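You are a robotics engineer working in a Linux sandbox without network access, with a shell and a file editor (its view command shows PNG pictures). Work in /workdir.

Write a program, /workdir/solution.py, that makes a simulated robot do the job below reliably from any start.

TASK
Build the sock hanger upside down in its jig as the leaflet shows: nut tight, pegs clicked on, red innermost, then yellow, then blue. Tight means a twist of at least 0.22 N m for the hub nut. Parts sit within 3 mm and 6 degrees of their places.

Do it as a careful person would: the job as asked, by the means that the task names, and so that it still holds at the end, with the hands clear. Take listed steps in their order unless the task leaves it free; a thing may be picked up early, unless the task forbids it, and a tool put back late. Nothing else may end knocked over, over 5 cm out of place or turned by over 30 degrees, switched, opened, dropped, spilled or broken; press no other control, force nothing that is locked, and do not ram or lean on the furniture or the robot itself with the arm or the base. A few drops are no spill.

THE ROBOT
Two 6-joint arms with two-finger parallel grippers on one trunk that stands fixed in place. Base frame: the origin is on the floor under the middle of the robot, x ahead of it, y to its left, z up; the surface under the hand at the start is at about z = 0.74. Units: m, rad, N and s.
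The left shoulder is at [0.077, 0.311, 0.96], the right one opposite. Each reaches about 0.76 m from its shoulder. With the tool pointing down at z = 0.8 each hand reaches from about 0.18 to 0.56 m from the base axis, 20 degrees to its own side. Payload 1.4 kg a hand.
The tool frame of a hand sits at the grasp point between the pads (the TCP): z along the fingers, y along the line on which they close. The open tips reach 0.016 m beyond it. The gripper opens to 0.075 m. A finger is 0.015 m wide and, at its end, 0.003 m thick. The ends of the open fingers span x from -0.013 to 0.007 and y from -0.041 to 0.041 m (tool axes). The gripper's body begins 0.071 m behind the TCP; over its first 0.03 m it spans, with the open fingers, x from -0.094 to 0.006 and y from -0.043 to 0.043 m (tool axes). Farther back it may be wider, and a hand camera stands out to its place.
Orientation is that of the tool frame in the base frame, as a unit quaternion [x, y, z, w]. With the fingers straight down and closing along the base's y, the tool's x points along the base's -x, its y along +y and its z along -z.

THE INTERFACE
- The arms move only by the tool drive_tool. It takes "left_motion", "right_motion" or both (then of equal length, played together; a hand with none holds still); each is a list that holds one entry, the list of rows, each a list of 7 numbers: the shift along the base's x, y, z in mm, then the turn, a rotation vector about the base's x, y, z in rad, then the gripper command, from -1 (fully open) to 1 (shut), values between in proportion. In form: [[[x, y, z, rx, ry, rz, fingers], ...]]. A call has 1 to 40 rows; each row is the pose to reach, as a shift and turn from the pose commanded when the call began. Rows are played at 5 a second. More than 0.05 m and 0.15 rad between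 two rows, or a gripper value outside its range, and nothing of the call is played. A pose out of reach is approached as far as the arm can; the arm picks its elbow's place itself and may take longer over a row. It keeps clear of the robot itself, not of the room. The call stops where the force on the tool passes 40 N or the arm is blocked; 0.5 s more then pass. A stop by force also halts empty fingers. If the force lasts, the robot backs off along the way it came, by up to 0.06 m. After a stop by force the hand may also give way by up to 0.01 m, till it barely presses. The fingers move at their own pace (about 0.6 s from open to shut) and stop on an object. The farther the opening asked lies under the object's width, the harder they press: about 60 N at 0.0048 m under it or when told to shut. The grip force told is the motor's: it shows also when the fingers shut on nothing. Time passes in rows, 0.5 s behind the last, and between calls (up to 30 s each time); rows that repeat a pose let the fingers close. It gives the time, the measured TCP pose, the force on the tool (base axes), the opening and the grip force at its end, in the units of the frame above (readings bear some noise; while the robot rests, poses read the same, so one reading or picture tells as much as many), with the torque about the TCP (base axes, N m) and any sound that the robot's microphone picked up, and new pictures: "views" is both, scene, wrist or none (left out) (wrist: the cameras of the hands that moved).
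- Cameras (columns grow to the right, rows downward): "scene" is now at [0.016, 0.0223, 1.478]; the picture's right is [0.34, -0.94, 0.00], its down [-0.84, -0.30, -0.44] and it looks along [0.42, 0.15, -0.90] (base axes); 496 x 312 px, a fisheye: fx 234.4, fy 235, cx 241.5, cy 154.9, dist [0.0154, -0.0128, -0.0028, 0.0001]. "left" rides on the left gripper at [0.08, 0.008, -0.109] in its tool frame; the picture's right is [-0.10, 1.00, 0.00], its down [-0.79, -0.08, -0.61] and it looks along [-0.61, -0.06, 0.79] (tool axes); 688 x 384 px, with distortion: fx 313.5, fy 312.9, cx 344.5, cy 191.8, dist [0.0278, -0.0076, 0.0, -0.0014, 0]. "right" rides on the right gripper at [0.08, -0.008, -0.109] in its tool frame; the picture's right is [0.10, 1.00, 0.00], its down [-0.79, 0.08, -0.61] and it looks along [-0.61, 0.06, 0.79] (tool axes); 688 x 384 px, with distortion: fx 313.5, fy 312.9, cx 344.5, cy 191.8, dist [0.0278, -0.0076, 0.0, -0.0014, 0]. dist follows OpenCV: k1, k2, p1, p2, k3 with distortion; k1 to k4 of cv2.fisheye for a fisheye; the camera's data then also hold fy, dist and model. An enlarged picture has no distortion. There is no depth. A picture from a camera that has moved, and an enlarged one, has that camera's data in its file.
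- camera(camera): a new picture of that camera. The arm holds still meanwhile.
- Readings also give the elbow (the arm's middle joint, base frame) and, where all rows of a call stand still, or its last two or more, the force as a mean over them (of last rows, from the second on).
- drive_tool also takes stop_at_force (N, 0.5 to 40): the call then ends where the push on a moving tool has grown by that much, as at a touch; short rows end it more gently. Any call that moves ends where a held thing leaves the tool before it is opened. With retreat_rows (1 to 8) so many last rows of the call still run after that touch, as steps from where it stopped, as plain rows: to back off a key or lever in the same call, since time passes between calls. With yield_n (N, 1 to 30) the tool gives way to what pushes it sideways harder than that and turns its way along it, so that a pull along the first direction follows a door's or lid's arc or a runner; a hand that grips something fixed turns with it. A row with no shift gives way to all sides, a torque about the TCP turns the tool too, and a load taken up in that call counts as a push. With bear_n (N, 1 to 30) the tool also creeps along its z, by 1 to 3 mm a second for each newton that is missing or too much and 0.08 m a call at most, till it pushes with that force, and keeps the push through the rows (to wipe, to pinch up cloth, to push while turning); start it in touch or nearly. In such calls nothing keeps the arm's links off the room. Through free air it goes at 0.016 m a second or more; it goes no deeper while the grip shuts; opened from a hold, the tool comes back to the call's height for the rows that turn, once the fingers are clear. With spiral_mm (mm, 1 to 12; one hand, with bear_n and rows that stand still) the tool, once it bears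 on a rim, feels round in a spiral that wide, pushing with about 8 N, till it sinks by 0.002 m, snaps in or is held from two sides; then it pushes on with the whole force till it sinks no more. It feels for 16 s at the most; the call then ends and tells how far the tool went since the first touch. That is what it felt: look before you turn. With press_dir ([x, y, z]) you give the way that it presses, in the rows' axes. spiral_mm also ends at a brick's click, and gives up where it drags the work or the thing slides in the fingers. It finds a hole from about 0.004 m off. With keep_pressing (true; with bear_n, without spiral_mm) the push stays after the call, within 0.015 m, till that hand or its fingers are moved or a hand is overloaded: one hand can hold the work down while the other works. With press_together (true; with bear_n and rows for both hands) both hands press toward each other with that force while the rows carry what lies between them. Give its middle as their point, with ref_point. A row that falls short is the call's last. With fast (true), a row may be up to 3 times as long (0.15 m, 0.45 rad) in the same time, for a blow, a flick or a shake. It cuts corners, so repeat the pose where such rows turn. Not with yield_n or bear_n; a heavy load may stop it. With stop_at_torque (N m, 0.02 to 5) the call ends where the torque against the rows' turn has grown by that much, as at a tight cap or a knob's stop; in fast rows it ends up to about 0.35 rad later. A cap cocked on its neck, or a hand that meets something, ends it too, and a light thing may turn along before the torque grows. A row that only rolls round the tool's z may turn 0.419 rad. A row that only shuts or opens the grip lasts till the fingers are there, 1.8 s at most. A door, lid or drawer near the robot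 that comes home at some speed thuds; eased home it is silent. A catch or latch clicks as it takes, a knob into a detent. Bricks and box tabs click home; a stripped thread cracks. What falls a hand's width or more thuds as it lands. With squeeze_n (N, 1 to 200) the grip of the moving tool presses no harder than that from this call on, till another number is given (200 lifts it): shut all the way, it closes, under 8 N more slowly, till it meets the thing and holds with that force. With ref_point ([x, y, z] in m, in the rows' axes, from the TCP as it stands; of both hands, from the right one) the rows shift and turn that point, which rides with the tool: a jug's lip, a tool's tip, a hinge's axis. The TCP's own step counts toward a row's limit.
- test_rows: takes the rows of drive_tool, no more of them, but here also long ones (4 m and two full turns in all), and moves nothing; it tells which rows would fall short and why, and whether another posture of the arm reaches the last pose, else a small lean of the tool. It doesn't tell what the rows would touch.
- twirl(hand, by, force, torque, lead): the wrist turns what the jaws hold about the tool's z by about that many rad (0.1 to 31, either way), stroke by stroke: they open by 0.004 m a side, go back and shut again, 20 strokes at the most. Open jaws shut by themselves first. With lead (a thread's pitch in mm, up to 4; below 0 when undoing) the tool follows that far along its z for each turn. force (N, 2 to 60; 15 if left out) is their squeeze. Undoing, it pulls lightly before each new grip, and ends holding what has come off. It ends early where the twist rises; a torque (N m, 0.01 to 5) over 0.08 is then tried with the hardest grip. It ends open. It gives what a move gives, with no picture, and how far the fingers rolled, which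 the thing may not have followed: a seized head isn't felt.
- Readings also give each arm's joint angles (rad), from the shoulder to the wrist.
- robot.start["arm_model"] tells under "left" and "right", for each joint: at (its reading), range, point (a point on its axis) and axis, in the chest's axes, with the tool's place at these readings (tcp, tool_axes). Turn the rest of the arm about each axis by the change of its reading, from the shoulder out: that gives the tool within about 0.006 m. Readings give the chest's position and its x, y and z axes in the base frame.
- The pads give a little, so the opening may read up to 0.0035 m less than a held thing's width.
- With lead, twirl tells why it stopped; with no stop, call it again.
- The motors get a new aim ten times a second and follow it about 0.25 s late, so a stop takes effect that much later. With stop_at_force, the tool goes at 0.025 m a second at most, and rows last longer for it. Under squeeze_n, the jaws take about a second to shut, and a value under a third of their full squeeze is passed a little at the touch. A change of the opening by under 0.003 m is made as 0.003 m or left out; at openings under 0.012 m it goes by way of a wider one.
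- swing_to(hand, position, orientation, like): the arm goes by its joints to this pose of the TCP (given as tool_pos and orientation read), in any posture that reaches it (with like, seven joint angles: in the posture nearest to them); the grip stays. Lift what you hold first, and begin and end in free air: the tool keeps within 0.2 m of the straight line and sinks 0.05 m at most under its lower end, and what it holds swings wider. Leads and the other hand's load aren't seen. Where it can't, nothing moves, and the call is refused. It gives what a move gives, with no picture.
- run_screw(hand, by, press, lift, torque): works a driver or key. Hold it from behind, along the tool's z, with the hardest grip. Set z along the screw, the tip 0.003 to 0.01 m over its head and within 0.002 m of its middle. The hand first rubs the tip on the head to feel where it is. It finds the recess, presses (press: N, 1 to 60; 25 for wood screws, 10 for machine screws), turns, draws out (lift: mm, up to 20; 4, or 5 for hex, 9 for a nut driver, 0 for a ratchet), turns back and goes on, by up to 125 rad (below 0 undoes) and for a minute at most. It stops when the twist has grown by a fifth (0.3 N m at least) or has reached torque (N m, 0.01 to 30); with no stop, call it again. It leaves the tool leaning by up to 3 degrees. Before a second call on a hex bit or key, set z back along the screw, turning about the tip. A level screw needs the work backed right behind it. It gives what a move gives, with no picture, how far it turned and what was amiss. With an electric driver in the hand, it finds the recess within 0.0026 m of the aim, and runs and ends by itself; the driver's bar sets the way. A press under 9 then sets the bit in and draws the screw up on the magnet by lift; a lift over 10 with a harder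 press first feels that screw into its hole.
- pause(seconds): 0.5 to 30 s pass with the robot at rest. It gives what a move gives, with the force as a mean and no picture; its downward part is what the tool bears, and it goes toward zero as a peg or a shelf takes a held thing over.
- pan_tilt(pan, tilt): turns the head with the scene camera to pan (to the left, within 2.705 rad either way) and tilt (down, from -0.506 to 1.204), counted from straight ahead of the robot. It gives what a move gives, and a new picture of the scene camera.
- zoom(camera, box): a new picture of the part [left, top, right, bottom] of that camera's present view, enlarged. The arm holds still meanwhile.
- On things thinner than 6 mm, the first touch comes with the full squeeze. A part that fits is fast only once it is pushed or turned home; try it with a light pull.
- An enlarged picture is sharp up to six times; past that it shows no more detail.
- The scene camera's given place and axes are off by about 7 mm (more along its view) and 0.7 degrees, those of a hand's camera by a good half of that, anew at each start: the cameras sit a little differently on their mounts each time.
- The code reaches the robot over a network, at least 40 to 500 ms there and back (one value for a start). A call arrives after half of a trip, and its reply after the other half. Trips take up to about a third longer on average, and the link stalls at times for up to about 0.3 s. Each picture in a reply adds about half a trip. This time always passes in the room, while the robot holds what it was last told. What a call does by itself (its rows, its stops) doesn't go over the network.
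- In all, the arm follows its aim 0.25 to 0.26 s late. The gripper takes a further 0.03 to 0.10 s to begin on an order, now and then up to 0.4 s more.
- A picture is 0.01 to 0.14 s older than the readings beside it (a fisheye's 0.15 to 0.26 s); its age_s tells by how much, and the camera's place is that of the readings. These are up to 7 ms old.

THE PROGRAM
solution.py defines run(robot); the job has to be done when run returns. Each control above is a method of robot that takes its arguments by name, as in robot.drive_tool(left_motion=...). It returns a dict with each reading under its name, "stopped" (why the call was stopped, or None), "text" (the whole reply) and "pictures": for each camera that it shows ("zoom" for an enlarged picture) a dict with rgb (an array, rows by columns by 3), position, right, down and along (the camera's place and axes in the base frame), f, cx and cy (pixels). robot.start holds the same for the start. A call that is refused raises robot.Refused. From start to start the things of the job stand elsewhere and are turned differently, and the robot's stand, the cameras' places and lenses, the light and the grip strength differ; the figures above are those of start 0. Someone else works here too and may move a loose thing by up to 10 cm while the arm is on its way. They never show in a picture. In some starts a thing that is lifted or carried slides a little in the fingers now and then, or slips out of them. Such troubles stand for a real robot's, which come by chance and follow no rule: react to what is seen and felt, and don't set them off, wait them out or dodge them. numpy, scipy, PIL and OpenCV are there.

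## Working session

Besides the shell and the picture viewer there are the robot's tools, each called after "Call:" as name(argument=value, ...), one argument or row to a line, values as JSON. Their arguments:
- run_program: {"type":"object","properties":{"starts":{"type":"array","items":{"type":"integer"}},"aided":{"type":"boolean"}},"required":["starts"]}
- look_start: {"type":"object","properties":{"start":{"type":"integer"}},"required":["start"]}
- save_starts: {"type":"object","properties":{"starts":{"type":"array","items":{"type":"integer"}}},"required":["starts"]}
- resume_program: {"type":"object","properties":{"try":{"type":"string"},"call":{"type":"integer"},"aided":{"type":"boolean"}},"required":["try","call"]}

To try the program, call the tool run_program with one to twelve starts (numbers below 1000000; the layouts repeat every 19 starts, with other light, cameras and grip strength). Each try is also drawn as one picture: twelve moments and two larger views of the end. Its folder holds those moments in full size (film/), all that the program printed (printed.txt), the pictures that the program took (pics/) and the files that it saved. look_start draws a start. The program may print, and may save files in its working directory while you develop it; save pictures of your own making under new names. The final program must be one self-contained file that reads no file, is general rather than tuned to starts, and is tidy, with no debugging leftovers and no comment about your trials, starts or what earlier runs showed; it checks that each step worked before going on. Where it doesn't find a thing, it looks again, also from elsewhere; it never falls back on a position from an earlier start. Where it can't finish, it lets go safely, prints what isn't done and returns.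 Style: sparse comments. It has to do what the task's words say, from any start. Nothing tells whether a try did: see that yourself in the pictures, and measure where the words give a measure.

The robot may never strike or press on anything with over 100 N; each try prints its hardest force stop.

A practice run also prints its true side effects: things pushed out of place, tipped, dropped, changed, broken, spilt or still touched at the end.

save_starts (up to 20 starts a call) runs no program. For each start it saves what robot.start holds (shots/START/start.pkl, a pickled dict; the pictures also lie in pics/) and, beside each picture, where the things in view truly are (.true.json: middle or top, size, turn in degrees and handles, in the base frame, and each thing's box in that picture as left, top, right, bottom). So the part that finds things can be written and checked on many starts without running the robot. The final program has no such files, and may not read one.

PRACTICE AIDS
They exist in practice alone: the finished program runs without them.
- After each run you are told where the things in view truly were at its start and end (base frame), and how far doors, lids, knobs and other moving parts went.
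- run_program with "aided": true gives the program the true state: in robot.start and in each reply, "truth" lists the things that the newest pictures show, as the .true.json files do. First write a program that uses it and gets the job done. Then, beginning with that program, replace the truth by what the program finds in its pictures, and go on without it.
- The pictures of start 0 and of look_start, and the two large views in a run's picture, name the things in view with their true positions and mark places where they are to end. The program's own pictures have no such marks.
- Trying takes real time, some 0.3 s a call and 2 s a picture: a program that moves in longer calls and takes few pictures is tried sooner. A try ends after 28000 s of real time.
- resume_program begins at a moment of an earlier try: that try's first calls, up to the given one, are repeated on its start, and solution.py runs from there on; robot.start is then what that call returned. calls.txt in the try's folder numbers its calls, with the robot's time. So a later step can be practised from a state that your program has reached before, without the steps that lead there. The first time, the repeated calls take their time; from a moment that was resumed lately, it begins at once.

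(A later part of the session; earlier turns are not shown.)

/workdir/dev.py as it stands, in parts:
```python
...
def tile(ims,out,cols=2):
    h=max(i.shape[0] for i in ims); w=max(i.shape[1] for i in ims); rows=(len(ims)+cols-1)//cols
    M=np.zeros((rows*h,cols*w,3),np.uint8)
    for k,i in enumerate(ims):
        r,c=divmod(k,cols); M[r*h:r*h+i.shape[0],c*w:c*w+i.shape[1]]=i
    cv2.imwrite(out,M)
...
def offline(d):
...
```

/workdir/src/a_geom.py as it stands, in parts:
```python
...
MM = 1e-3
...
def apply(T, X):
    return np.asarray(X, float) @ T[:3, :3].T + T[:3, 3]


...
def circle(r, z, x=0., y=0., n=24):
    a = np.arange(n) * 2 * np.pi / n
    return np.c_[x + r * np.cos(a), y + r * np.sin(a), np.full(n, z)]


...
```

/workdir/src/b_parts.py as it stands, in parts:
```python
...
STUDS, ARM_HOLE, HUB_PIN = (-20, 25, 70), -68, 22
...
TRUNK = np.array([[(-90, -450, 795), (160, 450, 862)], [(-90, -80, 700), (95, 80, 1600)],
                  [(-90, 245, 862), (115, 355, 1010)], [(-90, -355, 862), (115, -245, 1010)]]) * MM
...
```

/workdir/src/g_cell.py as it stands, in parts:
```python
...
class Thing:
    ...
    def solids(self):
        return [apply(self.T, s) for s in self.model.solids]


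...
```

```bash
cd /workdir && sed -n '/def free_spots/,/^class Job/p' src/j_job.py; cat src/i_search.py
```

```text
    def free_spots(self, thing, room, count):
        """Poses in which to let the thing go on a bare part of the table, each with the pose that it will come to."""
        upright = thing.kind.rests[0][0]
        rests = [(T, T) for T, _ in thing.kind.rests[:2]] if thing.model in (HOOK, PEG) else [(upright, upright)]
        if thing.model is ARM:
            rests += [(shift(z=0.002) @ resting(ARM, roll), upright) for roll in (-33, 33)]
        for k in range(count):
            x, y, yaw = self.rng.uniform((0.22, -0.55, 0), (0.56, 0.55, 2 * np.pi))
            T, settled = (flat(x, y, TABLE, yaw) @ rest for rest in rests[k % len(rests)])
            outline = apply(T, SKINS[thing.model]) * [1, 1, 0] + (TABLE + 1.4 * WIDE) * UP
            if outline[:, 0].min() > 0.21 and self.outside(outline).max() < 0.01 and room.depth(outline, WIDE) < 0:
                yield T, settled

    def detour(self, thing, puts, shun=None):
        """Lays a thing down so that it can be taken in a way that brings it to one of the places."""
        model, room = thing.model, self.room(thing)
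        picks = dict(sorted(self.picks(thing, True).items(), key=lambda pick: pick[1].cost)[:40])
        useful = [hold for hold in self.holds(model) if any(hold in put for put in puts)]
        options = []
        for T, settled in self.free_spots(thing, room, 4000 if picks else 0):
            if shun and np.linalg.norm(T[:2, 3] - shun.T[:2, 3]) < 0.16:
                continue
            ways = self.stations(room, model, alike(model, T), [(hand, grasp.seated) for hand, grasp in picks])
            first = [(pick.cost + way.cost, hold, way) for hold, pick in picks.items() for way in [ways.get((hold[0], hold[1].seated))] if way]
            if first:
                cost, hold, way = cheapest(first)
                then = [pick.cost + h[1].cost + min(put[h].cost for put in puts if h in put)
                        for h, pick in self.stations(room, model, alike(model, settled), useful).items()]
                cost += 2 * (not np.allclose(T, settled)) + (min(then) + 3 / len(then) if then else 50)
                options.append((cost, hold, alike(model, T)[way.which], way.away, settled))
            if sum(o[0] < 50 for o in options) > 12 or len(options) > 150:
                break
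        if not options:
            return False
        cost, hold, T, away, settled = cheapest(options)
        log('DETOUR', thing.name, hold[0].side, round(cost, 1), T[:3, 3] / MM, 'lean', lean_of(T) / DEG, len(options), 'at', hold[1].T[:3, 3] / MM, 'way', hold[1].T[:3, 2], round(hold[1].cost, 1))  # DEBUG
        self.take(thing, hold, picks[hold])
        self.lay_down(hold[0], T, away)
        thing.T = settled
        return True

    def make_room(self, thing):
        """Moves one of the loose parts that keep the hands from a thing."""
        spot = apply(thing.T, thing.model.centre)
        others = [t for t in self.things if t is not thing and not t.fixed and t.model is not RACK
                  and np.linalg.norm(t.T[:2, 3] - spot[:2]) < 0.1 + t.model.radius]
        groups = (group for n in range(len(others)) for group in combinations(others, n + 1) if self.picks(thing, True, group))
        return any(self.detour(other, [], shun=thing) for other in next(groups, ()))

    def put_aside(self, hand):
        """Lays down what the hand holds, however it sits in the fingers."""
        thing, room, options = hand.held, self.room(), []
        thing.grasp = Grasp(inv(thing.in_hand), thing.grasp.width / MM, 10)
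        fingers = apply(thing.grasp.T, hand_skin(thing.grasp.opening))
        for k, (T, settled) in enumerate(self.free_spots(thing, room, 6000)):
            tip = self.rng.normal(0, 0.2 * (k % 4), 3)
            T = T @ turn(*tip)
            low = apply(T, SKINS[thing.model])[:, 2].min()
            drop = max(0, low - apply(T, fingers)[:, 2].min() + 1.5 * MM)
            T = shift(z=TABLE - low + drop) @ T
            way = station(hand, room, T, thing.grasp, thing.model)
            if way:
                askew = np.linalg.norm(T[2, :3] - settled[2, :3])
                options.append((way[0] + 6 * askew + 200 * drop + 2 * np.linalg.norm(T[:2, 3] - hand.tool()[:2, 3]), T, way[1]))
        if not options:
            raise Trouble(f'there is no place to lay the {thing.name} down')
        log('ASIDE', thing.name, cheapest(options)[0], cheapest(options)[1][:3, 2:].T, len(options))  # DEBUG
        self.lay_down(hand, *cheapest(options)[1:])


# ---------------------------------------------------------------- the job

HOOK_LEVEL, HUB_LEVEL, ARM_LEVEL, TOP_LEVEL = (TABLE + z * MM for z in (78, 83, 87, 99))
PITCH = 1.25 * MM
NUT_TWIST = 0.42
HOPS = [(0, 0)] * 2 + [p[:2] for p in circle(1.3, 0, n=5)] + [p[:2] for p in circle(2.4, 0, n=5)]


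def quarter(k):
    return turn(z=k * np.pi / 2)


class Job(Planner):


# ---------------------------------------------------------------- looking for what is missing

View = namedtuple('View', 'pictures camera hiders evidence ray')
NOOKS = [np.array([x, y, TABLE]) for x in (0.17, 0.48) for y in (-0.42, -0.14, 0.14, 0.42)]


def locate(kind, views, spot):
    """The pose, however it lies, of a thing whose paint shows near the spot in several views; or None."""
    model, rng = kind.model, np.random.default_rng(0)
    points = rng.permutation(SKINS[model])[:90] - model.centre

    def cover(turns, places):
        X = np.einsum('nij,kj->nki', turns.as_matrix(), points) + places[:, None]
        seen = [v.pictures[0].project(apply(inv(v.camera), X.reshape(-1, 3))).reshape(len(X), -1, 2) for v in views]
        return (np.mean([v.pictures[0].sample(v.evidence, uv).mean(1) for v, uv in zip(views, seen)], axis=0)
                - 20 * np.maximum(0, TABLE - X[..., 2].min(1)))

    turns, places = Rotation.from_quat(rng.normal(size=(15000, 4))), spot + rng.normal(0, 0.15 * model.radius, (15000, 3))
    best = np.argsort(-cover(turns, places))[:40]
    for size in np.geomspace(0.12, 0.015, 8):
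        parents = np.repeat(best, 40)
        noise = rng.normal(0, size, (len(parents), 6)) * (np.arange(len(parents)) % 40 > 0)[:, None]
        turns, places = turns[parents] * Rotation.from_rotvec(2 * noise[:, :3]), places[parents] + model.radius * noise[:, 3:]
        best = cover(turns, places).reshape(40, 40).argmax(1) + 40 * np.arange(40)
    found = []
    for R, place in zip(turns[best].as_matrix(), places[best]):
        body, edges = Body([(model, pose(-model.centre))], pose(place, R), spread(4, 4, 4, 12, 12, 12)), []
        for reaches, view in product(((12, 9, 7), (5, 4, 3)), views):
            fit(view.pictures, view.camera, spread(0.3, 0.3, 0.3, 0.05, 0.05, 0.05), [body, view.hiders], reaches)
            body.prior, body.cov = body.T, body.post + spread(*[reaches[0] / 30] * 3, *[reaches[0] / 6] * 3)
            edges.append(body.match * body.seen / (body.seen + 10))
        paint = cover(Rotation.from_matrix([body.T[:3, :3]]), body.T[None, :3, 3])[0]
        found.append((np.mean(edges[-len(views):]) + 0.4 * paint, body.T @ pose(-model.centre)))
    score, T = max(found, key=lambda f: f[0])
    lying = kind.at_rest(T)
    log(f'  LOCATED {kind.name} {score:.2f}', apply(T, model.centre) / MM, 'up', T[2, :3], 'rest', lying is not None, np.sort([f[0] for f in found])[::-1][:8])  # DEBUG
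    return None if score < 0.55 else T if lying is None else lying


class Seeker(Handler):
    def patches(self, kind, picture, camera, hiders, spot, reach):
        """Where a picture shows paint of the kind that no known thing explains: a map (-1 to 1), and rays to the patches."""
        def cover(parts):
            return grown(shadow(picture, camera, parts, ALONE), 3) > 0

        rays = picture.rays(np.indices((picture.w, picture.h)).T) @ camera[:3, :3].T
        far = (spot[2] - camera[2, 3]) / np.minimum(rays[:, 2], -0.01)
        ground = camera[:3, 3] + rays * far[:, None]
        near = (np.linalg.norm(ground - spot, axis=1) < reach) & (self.outside(ground) < 0.2)
        for solid in self.board:
            near &= ~Model([solid / MM], step=100).hides(camera[:3, 3], ground, 6 * MM)
        near = near.reshape(picture.h, -1) & ~cover(hiders + [(t.model, t.T) for t in self.things if t.kind.paints == kind.paints])
        known = cover([(t.model, t.T) for t in self.things])
        if (near & ~known).sum() < 500:
            return None, []
        paint = (paint_map(picture, near & ~known)[kind.paints[0]] & near).astype(np.uint8)
        paint = cv2.morphologyEx(cv2.morphologyEx(paint, cv2.MORPH_OPEN, square(3)), cv2.MORPH_CLOSE, square(5))
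        _, _, stats, centres = cv2.connectedComponentsWithStats(paint)
        at = np.round(centres[1:]).astype(int) @ [1, picture.w]
        areas = stats[1:, cv2.CC_STAT_AREA] * (far[at] / picture.f[0] / MM) ** 2
        evidence = np.select([paint > 0, ~near, known], [1, -0.2, -0.6], -1).astype(np.float32)
        return cv2.GaussianBlur(evidence, (0, 0), 1.5), [unit(rays[at[k]]) for k in np.argsort(-areas) if 130 < areas[k] < 6000]

    def sightings(self, kind, spot, far, count):
        """Looks at a spot from several sides; yields the views that show something of the kind there."""
        hands = sorted(self.hands, key=lambda h: np.linalg.norm(h.chain.points[0] - spot))
        stands = ((hand, q) for hand in hands for q in self.viewpoints(hand, spot, far, count))
        for hand, q in islice(stands, count):
            try:
                self.use(hand)
                self.go(hand, q)
            except Trouble:
                continue
            pictures, camera, _ = self.look(hand, [], [], spot)
            own = [(m, hand.tool() @ T) for m, T in hand.parts()]
            evidence, rays = self.patches(kind, pictures[0], camera, own, spot, 2 * far - 0.3)
            log('  sighting', kind.name, spot / MM, len(rays))  # DEBUG
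            if rays:
                yield View(pictures, camera, Body(own + [(t.model, t.T) for t in self.things], ALONE, weight=0), evidence, rays[0])

    def examine(self, kind, spot):
        """Measures a thing that lies near the spot, and adds it to those known."""
        views = list(islice(self.sightings(kind, spot, 0.22, 4), 2))
        if len(views) < 2:
            return False
        across = [np.eye(3) - np.outer(v.ray, v.ray) for v in views]
        crossing = spot + np.linalg.solve(sum(across) + 0.001 * np.eye(3), sum(A @ (v.camera[:3, 3] - spot) for A, v in zip(across, views)))
        keep_views(kind, views, crossing)  # DEBUG
        T = locate(kind, views, crossing)
        if T is not None:
            self.things.append(Thing(kind, T))
            log('   ', truth(self.things[-1]))  # DEBUG
        return T is not None

    def search(self, kind, survey):
        """Looks with the hands' cameras: first where the survey hints at something, then where it can't see."""
        room = self.room()
        rays = self.patches(kind, survey.view, survey.camera, [(LEDGE, ALONE)], self.jig.T[:3, 3], 1)[1]
        if any(self.examine(kind, room.meet(survey.camera[:3, 3], ray)) for ray in rays[:3]):
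            return True
        return any(self.examine(kind, room.meet(view.camera[:3, 3], view.ray))
                   for nook in NOOKS for view in self.sightings(kind, nook, 0.28, 2))

    def survey_again(self, doubted=None):
        """Keeps the loose things that still lie where they did, and looks for the others."""
        self.use(None)
        survey = self.scene_view()
        survey.board()
        survey.register(self.structure())
        survey.explain(self.structure().parts, np.eye(4))
        for rack in self.named('rack', False):
            pegs = [t for t in self.things if t.rack is rack]
            kind = Kind('rack', RACK, rack.kind.paints, [(0, 0, 360)], [(PEG, inv(rack.T) @ t.T) for t in pegs])
            if not survey.confirms(kind, rack.T):
                for _, T in survey.find({kind: 1}):
                    for t in pegs + [rack]:
                        t.T = T @ inv(rack.T) @ t.T
        self.things = [t for t in self.things if t.fixed or t.model is RACK or t is not doubted
                       and (survey.peg_colour(t.T) in t.kind.paints if t.rack else survey.confirms(t.kind, t.T))]
        kept = len(self.things)
        self.collect(survey)
        show_survey(survey, self.things)  # DEBUG
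        for thing in self.things[kept:]:
            usual = thing.T[2, :3] @ thing.kind.rests[0][0][2, :3] > 0.9 or thing.model is HOOK
            if not usual or doubted and thing.kind is doubted.kind:
                self.things.remove(thing)
                if not self.examine(thing.kind, apply(thing.T, thing.model.centre)):
                    self.things.append(thing)
        for kind, count in self.missing().items():
            while count and self.search(kind, survey):
                count -= 1
```

```bash
cd /workdir && cat src/g_cell.py; sleep 100; cat /tmp/f13.txt /tmp/frest.txt
```

```text
# ---------------------------------------------------------------- the work cell

class Thing:
    def __init__(self, kind, T, rack=None):
        self.kind, self.model, self.name = kind, kind.model, kind.name
        self.T, self.rack = T, rack
        self.fixed = kind.name == 'jig'
        self.grasp = self.in_hand = self.doubt = None

    def solids(self):
        return [apply(self.T, s) for s in self.model.solids]


def looking(eye, target, roll):
    along = unit(target - eye)
    right = unit(np.cross(UP, along))
    return pose(eye, np.c_[right, np.cross(along, right), along]) @ turn(z=roll)


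class Cell:
    def __init__(self, robot):
        self.robot = robot
        self.hands = [Hand(robot, side) for side in ('left', 'right')]
        self.things, self.jig, self.board = [], None, []
        self.scene_fix, self.active, self.bounds = np.eye(4), None, None

    def named(self, name, fixed):
        return [t for t in self.things if t.name == name and t.fixed == fixed]

    def missing(self):
        return {KINDS[name]: n - sum(t.name == name for t in self.things) for name, n in PARTS.items()}

    def room(self, *without):
        return Room([s for t in self.things if t not in without for s in t.solids()] + self.board)

    def scene_view(self):
        whole = Picture(self.robot.pan_tilt(pan=0.0, tilt=1.05)['pictures']['scene'])
        pictures = []
        for y in (0.55, 0.18, -0.18, -0.55):
            centre = whole.project(apply(inv(whole.told), [0.47, y, TABLE]))[0]
            centre = np.clip(centre, 70, [whole.w - 70, whole.h - 70]).astype(int).tolist()
            corners = [centre[0] - 70, centre[1] - 70, centre[0] + 70, centre[1] + 70]
            pictures.append(Picture(self.robot.zoom(camera='scene', box=corners)['pictures']['zoom']))
        return Survey(pictures, self.scene_fix @ pictures[0].told)

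    def first_survey(self):
        survey = self.scene_view()
        foot = survey.board()
        found = survey.find({KINDS['jig']: 1})
        if not found:
            raise Trouble('the jig was not found')
        jig = Body(JIG, found[0][1], spread(50, 50, 0.1, 0.05, 0.05, 10))
        survey.bodies.pop()
        self.scene_fix = survey.register(jig)
        survey.explain(jig.parts, jig.T)
        self.jig = Thing(KINDS['jig'], flat(*jig.T[:2, 3], TABLE, wrap(yaw_of(jig.T), np.pi)))
        self.things = [self.jig]
        if foot is not None:
            along = unit(foot[1] - foot[0])
            back = np.cross(UP, along) * np.sign(np.cross(UP, along)[0])
            ends = apply(self.scene_fix, foot + np.outer([-0.005, 0.005], along))
            self.board = [np.array([e + d * back + h * UP for e in ends
                                    for d, h in ((0, 0), (0.08, 0.33), (0.2, 0.33), (0.2, 0))])]
        self.collect(survey)
        self.bounds = ConvexHull(np.vstack([s[:, :2] for t in self.things for s in t.solids()])).equations

    def outside(self, points):
        """How far the points lie beyond the part of the table on which the things were laid out."""
        return (points[..., :2] @ self.bounds[:, :2].T + self.bounds[:, 2]).max(-1)

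    def collect(self, survey):
        """Adds the things that are missing, as far as the survey shows them."""
        for kind, T in survey.find({KINDS['rack']: 2 - len(self.named('rack', False))}):
            rack = Thing(kind, T)
            self.things.append(rack)
            for place in RACK_PLACES:
                colour = survey.peg_colour(T @ place)
                if colour:
                    self.things.append(Thing(KINDS[colour + ' peg'], T @ place, rack))
        self.things += [Thing(kind, T) for kind, T in survey.find(self.missing())]

    def bulk(self, hand):
        """Points on the hand and its load, in the tool's frame."""
        load = [apply(hand.held.in_hand, SKINS[hand.held.model])] if hand.held else []
        return np.vstack([hand_skin(max(hand.opening, 0.01))] + load)

    def back_off(self, hand, by):
        hand.follow(hand.line(pose(by) @ hand.tool()) or [hand.shifted(hand.q, by)], 0.015)

    def go(self, hand, q):
        if q is None:
            raise Trouble('a pose is out of reach')
        room, points = self.room(), self.bulk(hand)
        if room.depth(apply(hand.tool(), points), SNUG) > 0:
            self.back_off(hand, min(0.1, room.depth(apply(hand.tool(), points), CLOSE) + 0.005) * UP)
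        path = room.route(hand, q, points)
        if path is None:
            raise Trouble('no clear way was found')
        if hand.follow(path, 0.045):
            raise Lost(f'the {hand.side} arm was stopped on its way')

    def use(self, hand):
        """One arm works at a time; the other waits aside."""
        if self.active not in (None, hand):
            self.go(self.active, PARKED)
        if hand not in (None, self.active):
            hand.rest_here()
        self.active = hand

    def structure(self, *without):
        return Body([(t.model, t.T) for t in self.things if t.fixed and t not in without], np.eye(4))

    def fingers(self, hand, **options):
        return Body(hand.parts(), inv(hand.lens), rides=True, **options)

    def others(self, near, *without):
        """What may hide a part of the view."""
        return Body([(t.model, t.T) for t in self.things if not t.fixed and t not in without
                     and np.linalg.norm(t.T[:2, 3] - near[:2]) < 0.25], np.eye(4), weight=0)

    def viewpoints(self, hand, target, far, count, sides=(0, -0.8, 0.8, -1.6, 1.6, -2.4, 2.4, np.pi)):
        """Joint poses, unlike each other, from which the hand's camera sees the target."""
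        room, points, options = self.room(), hand_skin(FULL_OPEN), []
        solids = [(t.model, t.T) for t in self.things if t.model.distance(apply(inv(t.T), [target]))[0] > MM] + [(LEDGE, ALONE)]
        marks = target + circle(10, 8, n=4) * MM
        home = np.arctan2(*(hand.chain.points[0] - target)[1::-1])
        for more, side, rise, roll in product((0, 0.05), sides, (0.75, 0.55, 0.95, 1.2), (0, -0.3, 0.3)):
            eye = apply(pose(target) @ turn(z=home + side) @ turn(y=-rise), [far + more, 0, 0])
            tool = looking(eye, target, roll) @ turn(x=-0.12) @ inv(hand.lens)
            q = hand.solve(tool, slack=0.1) if room.depth(apply(tool, points), WIDE) < -0.015 else None
            if q is not None and abs(q[4] - np.pi / 2) < 0.8 and trunk_gap(hand, q, points) > 0.015:
                options.append((unhidden(marks - eye, [(m, pose(-eye) @ T) for m, T in solids]).sum(), q))
        options = [q for shown, q in options if shown == max(o[0] for o in options)]
        chosen = options[:1]
        while 0 < len(chosen) < min(count, len(options)):
            chosen.append(max(options, key=lambda q: min(np.linalg.norm(q - c) for c in chosen)))
        return chosen

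    def find_fingers(self, hand):
        """Measures where the camera sits on the hand."""
        cov = moved_spread(spread(4, 4, 4, 0.4, 0.4, 0.4), hand.lens)
        for opening, zoom in ((FULL_OPEN, 1.5), (0.02, 2.0)):
            hand.set_grip(opening)
            picture = hand.picture(apply(inv(hand.lens), [0, 0, -0.005]), zoom)
            body = Body(hand.parts()[:2], inv(hand.lens), cov, rides=True)
            if opening == FULL_OPEN:
                body.T = inv(slide(picture, np.eye(4), [body], [body], 30)) @ body.T
            for _ in range(2):
                fit([picture], np.eye(4), np.eye(6), [body])
            if body.match > 0.3:
                hand.lens, cov = inv(body.T), 3 * body.post
            log('  fingers', hand.lens[:3, 3] / MM, rotvec(inv(hand.told_lens) @ hand.lens) / DEG, round(body.match, 2))  # DEBUG
            show(picture, np.eye(4), [body], 'fingers')  # DEBUG
        hand.set_grip(FULL_OPEN)

    def sight_jig(self, hand):
        """Corrects the hand's calibration by a view of the jig."""
        picture, jig = hand.picture(), self.structure()
        bodies = [jig, self.fingers(hand, weight=0), self.others(self.jig.T[:3, 3])]
        expected, cov = hand.camera()[0], hand.camera_spread()
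        rng = np.random.default_rng(0)
        for attempt in range(14):
            camera = expected @ twist(rng.multivariate_normal(np.zeros(6), cov) * min(attempt, 1.5))
            camera = camera @ slide(picture, camera, bodies, [jig], 70)
            camera = fit([picture], camera, 4 * cov, bodies, (40, 30, 22, 16, 12, 8), expected)[0]
            camera, seen_cov = fit([picture], camera, cov, bodies, (7, 5, 4, 3, 3), expected)
            if jig.match > 0.62:
                break
        log('  jig', mmdeg(untwist(inv(expected) @ camera)), round(jig.match, 2), round(jig.seen), attempt)  # DEBUG
        show(picture, camera, bodies, 'jig')  # DEBUG
        if jig.match > 0.62:
            hand.learn(camera, seen_cov)
        return jig.match > 0.62

    def calibrate(self, hand):
        good = 0
        for q in self.viewpoints(hand, self.jig.T[:3, 3] + 0.06 * UP, 0.28, 8, (0, -0.4, 0.4, -0.8, 0.8)):
            self.go(hand, q)
            good += self.sight_jig(hand)
            if good == 4:
                break
        if good < 2:
            raise Trouble(f'the {hand.side} hand could not make out the jig')
{'hook': 418, 'hub': 51, 'nut': 16, 'arm': 125, 'peg': 54}
start5 h:l45 h:r15 a:r15 a:r8 a:l38 <DETOUR arm left 0.8 [271.7  99.  740. ] lean 0.0 14 at [-38.   0.  21.] way [ 0.  0. -1.] 0.0> a:r15 n:r8 span180 r:r23 r:r15 r:r8 r:l30 y:l30 y:l8 y:r15 y:r8 b:r23 b:r8 b:l30 b:l8 sim 622 cpu 74
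```

```bash
sleep 330; cat /tmp/f13.txt | tail -40; cat /tmp/frest.txt
```

```text
  at grasp [ 0. -0.  0.  0.  0.  0.] 0
  gripped 14.0 [-0.  0. -0. -0. -0. -0.]
  aim [-7.9 -0.1 26.9  0.  -0.   0. ] -> [-0. -0. -0.  0.  0.  0.] 0
  aim [0.  0.  2.1 0.  0.  0. ] -> [ 0.   0.  -0.8 -0.   0.3  0. ] 1
  sunk [-0.9 -0.   4.7 -0.   1.1  0. ] [ 0.  -0.8  0.3]
  pressed 2 [-0.  0.  4.  0.  0.  0.] [ 0.  -0.8  0.3]
  pressed 3 [-0. -0.  0.  0.  0.  0.] [ 0.  -0.8  0.3]
  PLACED arm [0. 0. 0. 0. 0. 0.] 1 100 
MOUNT arm left from [323.  278.1] to [327.5 -24.4] costs 0.2 0.2 at [-34.6   0.   20.6] tilt 15
  down [ 0.  0.  0. -0.  0.  0.]
  at grasp [ 0.  0.  0. -0.  0.  0.] 0
  gripped 14.0 [-0. -0. -0.  0. -0. -0.]
  aim [ 8.4  0.1 26.2 -0.   0.   0. ] -> [ 0. -0. -0. -0. -0.  0.] 0
  aim [-0.  -0.   2.1 -0.  -0.   0. ] -> [-0.  -0.  -0.7  0.  -0.3  0. ] 1
  sunk [ 1.   0.   7.5  0.  -1.2 -0. ] [ 0.  -0.8  0.3]
  pressed 2 [ 0. -0.  4. -0. -0. -0.] [ 0.  -0.8  0.3]
  pressed 3 [ 0.  0.  0. -0. -0. -0.] [ 0.  -0.8  0.3]
  PLACED arm [0. 0. 0. 0. 0. 0.] 1 100 
TROUBLE Lost the arm lies where it cannot be taken
TROUBLE Lost the arm lies where it cannot be taken
TROUBLE Lost the arm lies where it cannot be taken
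TROUBLE Lost the arm lies where it cannot be taken
TROUBLE Lost the arm lies where it cannot be taken
TROUBLE Lost the arm lies where it cannot be taken
TROUBLE Lost the arm lies where it cannot be taken
TROUBLE Lost the arm lies where it cannot be taken
TROUBLE Lost the arm lies where it cannot be taken
TROUBLE Lost the arm lies where it cannot be taken
TROUBLE Lost the arm lies where it cannot be taken
TROUBLE Lost the arm lies where it cannot be taken
TROUBLE Lost the arm lies where it cannot be taken
TROUBLE Lost the arm lies where it cannot be taken
TROUBLE Lost the arm lies where it cannot be taken
Traceback (most recent call last):
  File "/workdir/feas.py", line 34, in <module>
    for n in PARTS: c.mount_all(n)
                    ~~~~~~~~~~~^^^
  File "/workdir/src/j_job.py", line 428, in mount_all
    raise Hopeless(troubles[-1] if troubles else f'a {name} could not be brought to its place')
dev.Hopeless: the arm lies where it cannot be taken
{'hook': 418, 'hub': 51, 'nut': 16, 'arm': 125, 'peg': 54}
start5 h:l45 h:r15 a:r15 a:r8 a:l38 <DETOUR arm left 0.8 [271.7  99.  740. ] lean 0.0 14 at [-38.   0.  21.] way [ 0.  0. -1.] 0.0> a:r15 n:r8 span180 r:r23 r:r15 r:r8 r:l30 y:l30 y:l8 y:r15 y:r8 b:r23 b:r8 b:l30 b:l8 sim 622 cpu 74
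{'hook': 418, 'hub': 51, 'nut': 16, 'arm': 125, 'peg': 54}
start6 h:l38 h:r8 a:r0 a:r15 a:l8 a:l15 n:l15 span180 r:l15 r:l23 r:r15 r:r15 y:r15 y:r8 y:l23 y:l8 b:l23 b:l8 b:r15 b:r0 sim 593 cpu 59
{'hook': 418, 'hub': 51, 'nut': 16, 'arm': 125, 'peg': 54}
start14 h:l38 h:r15 a:r23 a:l8 a:l23 a:l23 n:r8 span180 r:r23 r:r15 r:l23 r:l23 y:l15 y:l23 y:r15 y:r8 b:r23 b:r0 b:l23 b:l8 sim 601 cpu 63
{'hook': 418, 'hub': 51, 'nut': 16, 'arm': 125, 'peg': 54}
start16 h:l45 h:r15 a:r15 a:r8 a:l23 a:l15 n:r0 span180 r:r15 r:r8 r:l23 r:l23 y:l23 y:r23 y:r15 y:r0 b:r23 b:r15 b:l23 b:l0 sim 612 cpu 67
{'hook': 418, 'hub': 51, 'nut': 16, 'arm': 125, 'peg': 54}
start17 h:l52 h:l38 a:l7 a:r15 a:r7 a:r15 n:r8 span180 r:r15 r:r7 r:l23 r:l0 y:l15 y:l0 y:r15 y:r0 b:r23 b:r23 b:l23 b:l0 sim 584 cpu 60
{'hook': 418, 'hub': 51, 'nut': 16, 'arm': 125, 'peg': 54}
Traceback (most recent call last):
  File "/workdir/feas.py", line 34, in <module>
    for n in PARTS: c.mount_all(n)
                    ~~~~~~~~~~~^^^
  File "/workdir/src/j_job.py", line 428, in mount_all
    raise Hopeless(troubles[-1] if troubles else f'a {name} could not be brought to its place')
dev.Hopeless: the arm lies where it cannot be taken
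```

```bash
cd /workdir; ls runs/027_start13 | head -30; ls shots/13 shots/13/pics; cat dev.py
```

```text
calls.txt
d
end.jpg
film
film.png
log.txt
npics
pics
printed.txt
solution.py
state_103.pkl
state_126.pkl
state_158.pkl
state_181.pkl
state_187.pkl
state_192.pkl
state_197.pkl
state_202.pkl
state_207.pkl
state_212.pkl
state_217.pkl
state_222.pkl
state_227.pkl
state_232.pkl
state_34.pkl
state_57.pkl
state_78.pkl
state_end.pkl
survey.pkl
survey_187.jpg
shots/13:
pics
start.pkl

shots/13/pics:
000_left.json
000_left.png
000_left.true.json
000_right.json
000_right.png
000_right.true.json
000_scene.json
000_scene.png
000_scene.true.json
import json,glob,pickle,sys,time
import os
os.environ.setdefault('OPENBLAS_NUM_THREADS','1')
for _f in sorted(glob.glob('/workdir/src/[a-y]_*.py')): exec(compile(open(_f).read(),_f,'exec'))
np.set_printoptions(precision=4, suppress=True, linewidth=170)
log=print
def show(*a): pass
def mmdeg(v): return np.round(np.array(v)/np.repeat([MM,DEG],3),2)
def load(f):
    d=json.load(open(f[:-4]+'.json')); d['rgb']=cv2.imread(f)[:,:,::-1]; p=Picture(d); p.name=f.split('/')[-1][:-4]; return p
def visible(pic,model,T,others=()):
    eye=inv(T)[:3,3]; i=model.outline(eye)
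    Xc=apply(T,model.X[i]); uv=pic.project(Xc)
    ok=pic.holds(uv,3)&(Xc[:,2]>.02); i=i[ok]
    if len(i): i=i[~model.hides(eye,model.X[i])]
    for m,To in others:
        if len(i): i=i[~m.hides(inv(To)[:3,3],apply(inv(To)@T,model.X[i]))]
    return i
def draw(pic,items,scale=1,col=(0,0,255)):
    im=cv2.resize(pic.rgb[:,:,::-1],None,fx=scale,fy=scale,interpolation=cv2.INTER_CUBIC).copy()
    for k,(m,T) in enumerate(items):
        i=visible(pic,m,T,[x for j,x in enumerate(items) if j!=k])
        if not len(i): continue
        d=m.tangent[i]*m.length[i,None]*.3
        a=(pic.project(apply(T,m.X[i]-d))+.5)*scale-.5; b=(pic.project(apply(T,m.X[i]+d))+.5)*scale-.5
        for p,q in zip(a,b): cv2.line(im,tuple((p*16).astype(int)),tuple((q*16).astype(int)),col,1,cv2.LINE_AA,4)
    cv2.putText(im,getattr(pic,'name',''),(3,14),0,.45,(0,255,255),1)
    return im
def tile(ims,out,cols=2):
    h=max(i.shape[0] for i in ims); w=max(i.shape[1] for i in ims); rows=(len(ims)+cols-1)//cols
    M=np.zeros((rows*h,cols*w,3),np.uint8)
    for k,i in enumerate(ims):
        r,c=divmod(k,cols); M[r*h:r*h+i.shape[0],c*w:c*w+i.shape[1]]=i
    cv2.imwrite(out,M)
def shapefit(build,P,free,groups,reaches=(12,8,6,4,3,3,3),prior=3.0,mask=None,step=2.5,verbose=True,anchor=None):
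    """groups: list of [T_model_in_cam,[pics]]"""
    P=dict(P); P0=dict(P); G0=anchor and [g[2] for g in groups]
    for reach in reaches:
        cache={}
        def get(pic):
            ex=getattr(pic,'extra',{}); key=str(ex)
            if key not in cache:
                M=Model(*build({**P,**ex}),step=step); dC=[]
                for k in free:
                    s,r=build({**P,**ex,k:P[k]+.01}); dC.append((np.vstack(list(s)+[x[0] for x in r])*MM-M.corners)/.01)
                cache[key]=M,dC
            return cache[key]
        n=len(free); N=n+6*len(groups); Js=[];rs=[];ws=[];gs=[]
        for g,(T,pics,*_) in enumerate(groups):
            for pic in pics:
                M,dC=get(pic); i=visible(pic,M,T)
                if getattr(pic,'sil',0) and len(i): i=silhouette(pic,M,T,i)
                if len(i)<5: continue
                X=M.X[i]; uv=pic.project(apply(T,X))
                tn=pic.project(apply(T,X+1e-4*M.tangent[i]))-uv; fs=np.linalg.norm(tn,axis=1)/1e-4
                nr=unit(tn)[:,::-1]*[-1,1]
                rr=max(3,int(reach*min(1,pic.f[0]/700)**.5))
                off,w=pic.nearest_edges(uv,nr,rr)
                w=w*np.minimum(1,fs*M.length[i]/6)
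                if mask is not None: w=w*mask(pic,uv)
                G=np.stack([((pic.project(apply(T,X+1e-5*e))-uv)*nr).sum(1)/1e-5 for e in np.eye(3)],1)
                J=np.zeros((len(i),N)); a,b,t=[x[i] for x in M.ends]
                for k in range(n): J[:,k]=(G*(dC[k][a]*(1-t[:,None])+dC[k][b]*t[:,None])).sum(1)
                J[:,n+6*g:n+6*g+3]=G; J[:,n+6*g+3:n+6*g+6]=np.cross(X,G)
                Js.append(J);rs.append(off);ws.append(w);gs.append(np.full(len(i),g))
        J=np.vstack(Js);r=np.concatenate(rs);w=np.concatenate(ws);gs=np.concatenate(gs)
        lam=np.r_[np.full(n,1/prior**2),np.tile([1/.01**2]*3+[1/.1**2]*3,len(groups))]*4
        x0=np.r_[[P0[k]-P[k] for k in free],np.zeros(N-n)]; x=np.zeros(N)
        if anchor:
            lam[n:]=np.tile([1/anchor[0]**2]*3+[1/anchor[1]**2]*3,len(groups))*4; x0[n:]=np.concatenate([untwist(inv(g[0])@T0) for g,T0 in zip(groups,G0)])
        for it in range(6):
            e=r-J@x; W=w/(1+(e/(reach/4 if it<3 else reach/6))**2)
            A=(J.T*W)@J+np.diag(lam); x=np.linalg.solve(A,(J.T*W)@r+lam*x0)
        for k,v in zip(free,x): P[k]+=v
        for g in range(len(groups)): groups[g][0]=groups[g][0]@twist(x[n+6*g:n+6*g+6])
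    e=r-J@x; sd=np.sqrt(np.diag(np.linalg.inv(A)))
    if verbose:
        print(' '.join(f'{k}={P[k]:.2f}({sd[j]:.2f})' for j,k in enumerate(free)))
        print('fit',[round(float((w*(np.abs(e)<1))[gs==g].sum()/w[gs==g].sum()),2) for g in range(len(groups))],'med',np.median(np.abs(e[w>.5])))
    return P
def align(pic,M,T,score,span=60):
    """2-D shift of the filled silhouette against a score image; returns the turned pose"""
    S=np.zeros((pic.h,pic.w),np.uint8)
    for s in M.solids:
        X=apply(T,s)
        if X[:,2].min()>.02: cv2.fillConvexPoly(S,cv2.convexHull(pic.project(X).astype(np.int32)),1)
    r=cv2.matchTemplate(cv2.copyMakeBorder(score.astype(np.float32),span,span,span,span,0),S.astype(np.float32),cv2.TM_CCORR)
    d=np.array(cv2.minMaxLoc(r)[3])-span
    c=np.argwhere(S)[:,::-1].mean(0); a,b=unit(pic.rays([c,c+d]))
    return turn(*np.cross(a,b))@T
def notdark(pic,uv):
    d=cv2.dilate(cv2.morphologyEx((cv2.blur(pic.rgb,(3,3)).max(2)<72).astype(np.uint8)&(np.ptp(cv2.blur(pic.rgb,(3,3)),axis=2)<14),cv2.MORPH_OPEN,np.ones((7,7),np.uint8)),np.ones((9,9),np.uint8))
    return 1-d[uv[:,1].astype(int),uv[:,0].astype(int)]

def silhouette(pic,M,T,i):
    eye=inv(T)[:3,3]; X=M.X[i]; s=unit(np.cross(M.tangent[i],X-eye))*.5*MM
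    far=lambda Y: eye+(Y-eye)*3
    return i[M.hides(eye,far(X+s),0)!=M.hides(eye,far(X-s),0)]
def offline(d):
    n=int(d.split('start')[1])%19
    class R: start=pickle.load(open(f'/workdir/shots/{n}/start.pkl','rb'))
    c=Job(R); pics=[load(f) for f in sorted(glob.glob(d+'/pics/*zoom.png'))]; pics=[p for p in pics if p.h==496][:4]
    if os.path.exists(d+'/survey.pkl'):
        sv=pickle.load(open(d+'/survey.pkl','rb')); c.things=[Thing(KINDS[k],T) for k,T in sv['things']]; c.jig=c.things[0]; c.board=sv['board']; c.bounds=ConvexHull(np.vstack([s[:,:2] for t in c.things for s in t.solids()])).equations
    for h in c.hands: h.q=PARKED.copy(); h.aim=h.q.copy()
    return c,pics
```

```bash
cd /workdir; cat > top.py <<'E'
from dev import *
def top(c,S=1100):
    im=np.full((int(.62*S),int(1.3*S),3),255,np.uint8)
    px=lambda X:np.c_[(.65-X[:,1])*S,(.68-X[:,0])*S].astype(np.int32)
    col={'jig':(150,200,220),'arm':(200,120,0),'rack':(160,160,160),'hub':(0,160,0),'nut':(0,120,255),'hook':(160,0,160),'red peg':(0,0,255),'yellow peg':(0,220,220),'blue peg':(255,0,0)}
    for t in c.things:
        for s in t.solids(): cv2.fillConvexPoly(im,cv2.convexHull(px(s)),col[t.name]); cv2.polylines(im,[cv2.convexHull(px(s))],True,(0,0,0))
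        if t.name=='arm': cv2.circle(im,tuple(px(apply(t.T,[[ARM_HOLE*MM,0,0]]))[0].tolist()),3,(0,0,0),-1)
    for s in c.board: cv2.polylines(im,[cv2.convexHull(px(s))],True,(0,0,0))
    for lo,hi in TRUNK: cv2.rectangle(im,*[tuple(p) for p in px(np.array([lo,hi])).tolist()],(0,0,200))
    return im
if __name__=='__main__':
    tile([top(offline(d)[0],600) for d in sys.argv[1:]],'v/a.jpg',2)
E
python3 top.py runs/027_start13 runs/028_start18 runs/011_start15 runs/014_start5; grep -n "TRUNK\|LEDGE" src/*.py | head; cat src/b_parts.py
```

```text
src/b_parts.py:72:TRUNK = np.array([[(-90, -450, 795), (160, 450, 862)], [(-90, -80, 700), (95, 80, 1600)],
src/b_parts.py:74:LEDGE = Model([box(-90, 160, -420, 420, 860, 872)], step=100)
src/e_find.py:132:        self.explain([(LEDGE, ALONE)], ALONE)
src/f_plan.py:40:    return np.linalg.norm(np.maximum(0, np.maximum(TRUNK[:, 0] - X, X - TRUNK[:, 1])), axis=2).min(initial=0.04) - 8 * MM
src/g_cell.py:126:        solids = [(t.model, t.T) for t in self.things if t.model.distance(apply(inv(t.T), [target]))[0] > MM] + [(LEDGE, ALONE)]
src/i_search.py:100:        rays = self.patches(kind, survey.view, survey.camera, [(LEDGE, ALONE)], self.jig.T[:3, 3], 1)[1]


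# ---------------------------------------------------------------- the parts (in mm, z up from their feet)

def jig_model():
    solids = [box(-175, 175, -15.9, 15.9, 0, 9), box(-15.9, 15.9, -175, 175, 0, 9), box(-38, 38, -30, 30, 0, 9)]
    for q in (0, 2):
        cheek = prism([(4.15, 9), (30, 9), (30, 78), (6.5, 78), (4.15, 74.8)], 0, -38, 38)
        solids += [spun(s, q) for s in (cheek, box(28.9, 38, -4.15, 4.15, 9, 74.8), box(-11.6, 11.6, 20.1, 30, 78, 83))]
    rail = np.array([(8.1, 86.5), (13.85, 86.5), (13.85, 95), (10.35, 95), (8.1, 90.9)])
    for q in range(4):
        solids.append(spun(box(150.4, 170, -13.85, 13.85, 9, 86.5), q))
        solids += [spun(prism(rail * [s, 1], 0, 150.4, 170), q) for s in (1, -1)]
    return Model(solids, step=3)


def hook_model():
    b = np.arange(12) * np.pi / 6
    rings = [np.c_[(24 + 3.45 * np.cos(b)) * np.sin(t), 3.45 * np.sin(b), -36 + (24 + 3.45 * np.cos(b)) * np.cos(t)]
             for t in np.linspace(0.41, 5.23, 14)]
    bend = np.vstack([rings[0], np.c_[np.zeros(12), 3.45 * np.sin(b), -11.8 + 3.45 * np.cos(b)]])
    solids = [box(-13.6, 13.6, -13.6, 13.6, 0, 4.8), lathe([(4, 4.8), (4, 32), (3, 33)], n=16),
              lathe([(3.45, 0), (3.45, -14.3)], n=16), bend] + [np.vstack(rings[i:i + 2]) for i in range(13)]
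    return Model(solids, step=2)


def hub_model():
    def sector(w, z):
        a = np.linspace(np.arcsin(w / 32), np.arccos(w / 32), 7)
        return np.r_[np.c_[32 * np.cos(a), 32 * np.sin(a), np.full(7, z)], [[w, w, z]]]

    solids = [lathe([(32, 0), (32, 4)], n=48), lathe([(8.6, 4), (8.6, 15.1)])]
    for q in range(4):
        solids.append(spun(np.vstack([sector(7.6, 4), sector(7.6, 13), sector(8.95, 15.1)]), q))
        solids.append(spun(lathe([(3, 4), (3, 13.1), (2.1, 14)], HUB_PIN, 0, 12), q))
    return Model(solids, [(circle(4.55, 15.1), UP)], step=2)


def arm_model():
    solids = [box(-80, 80, -7, 7, 0, 12)] + [lathe([(2.95, 12), (2.95, 20.2), (2.2, 21)], x, 0, 12) for x in STUDS]
    return Model(solids, [(circle(3.45, 12, ARM_HOLE, 0, 16), UP)], step=2)


def nut_model():
    solids = [lathe([(29, 0), (29, 3)], n=48), lathe([(16, 3), (16, 20)], n=32)]
    return Model(solids, [(circle(4.2, 20), UP)], step=2)


def peg_model():
    solids = [lathe([(6.9, 0), (6.9, 12.3)], n=16), box(-1.5, 1.5, -2.8, 2.8, 12.3, 44.2)]
    for q in (0, 2):
        solids.append(spun(prism([(9.5, 16.8), (12.3, 16.8), (7.3, 44.2), (1.3, 44.2)], 1, -5.9, 5.9), q))
        solids.append(spun(prism([(0, 44.2), (7.3, 44.2), (6.35, 66), (3.95, 74.1), (0, 69.8)], 1, -5.9, 5.9), q))
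    solids.append(lathe([(3.25, -6.35), (3.25, 6.35)], n=12)[:, [0, 2, 1]] + [0, 0, 43.3])
    return Model([s * 1.008 for s in solids], step=2)


def finger_model(side):
    levels = [(16, 5.9, -4.7, 0, 2.8), (4.3, 6, -15.2, 0, 4.8), (-11, 6.1, -29, 0.8, 7.5), (-25, 6, -41.6, 1.7, 13.2),
              (-39.7, 6, -56.3, 1.6, 19.4), (-51, 6.2, -89.4, 2.1, 23.8), (-60.4, 3.2, -91.7, 2.5, 25.1)]
    cuts = [box(back, front, side * inner, side * outer, z, z)[::2] for z, front, back, inner, outer in levels]
    return Model([np.vstack(cuts[k:k + 2]) for k in range(len(cuts) - 1)], step=2, dark=True)


STUDS, ARM_HOLE, HUB_PIN = (-20, 25, 70), -68, 22
JIG, HOOK, HUB, ARM, NUT, PEG = jig_model(), hook_model(), hub_model(), arm_model(), nut_model(), peg_model()
RACK = Model([box(-41.8, 41.8, -65.8, 65.8, 0, 14)], step=3)
RACK_PLACES = [shift(x * 22.5 * MM, y * 44 * MM, 14 * MM) for x in (-1, 1) for y in (-1, 0, 1)]
FINGERS = {1: finger_model(1), -1: finger_model(-1)}
PALM = Model([box(-94, 7, -45, 45, -85, -60), lathe([(31, -85), (31, -175)], -44, 0, 12),
              box(-94, -70, -20, 20, -103, -85)], step=8)
TRUNK = np.array([[(-90, -450, 795), (160, 450, 862)], [(-90, -80, 700), (95, 80, 1600)],
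                  [(-90, 245, 862), (115, 355, 1010)], [(-90, -355, 862), (115, -245, 1010)]]) * MM
LEDGE = Model([box(-90, 160, -420, 420, 860, 872)], step=100)
```

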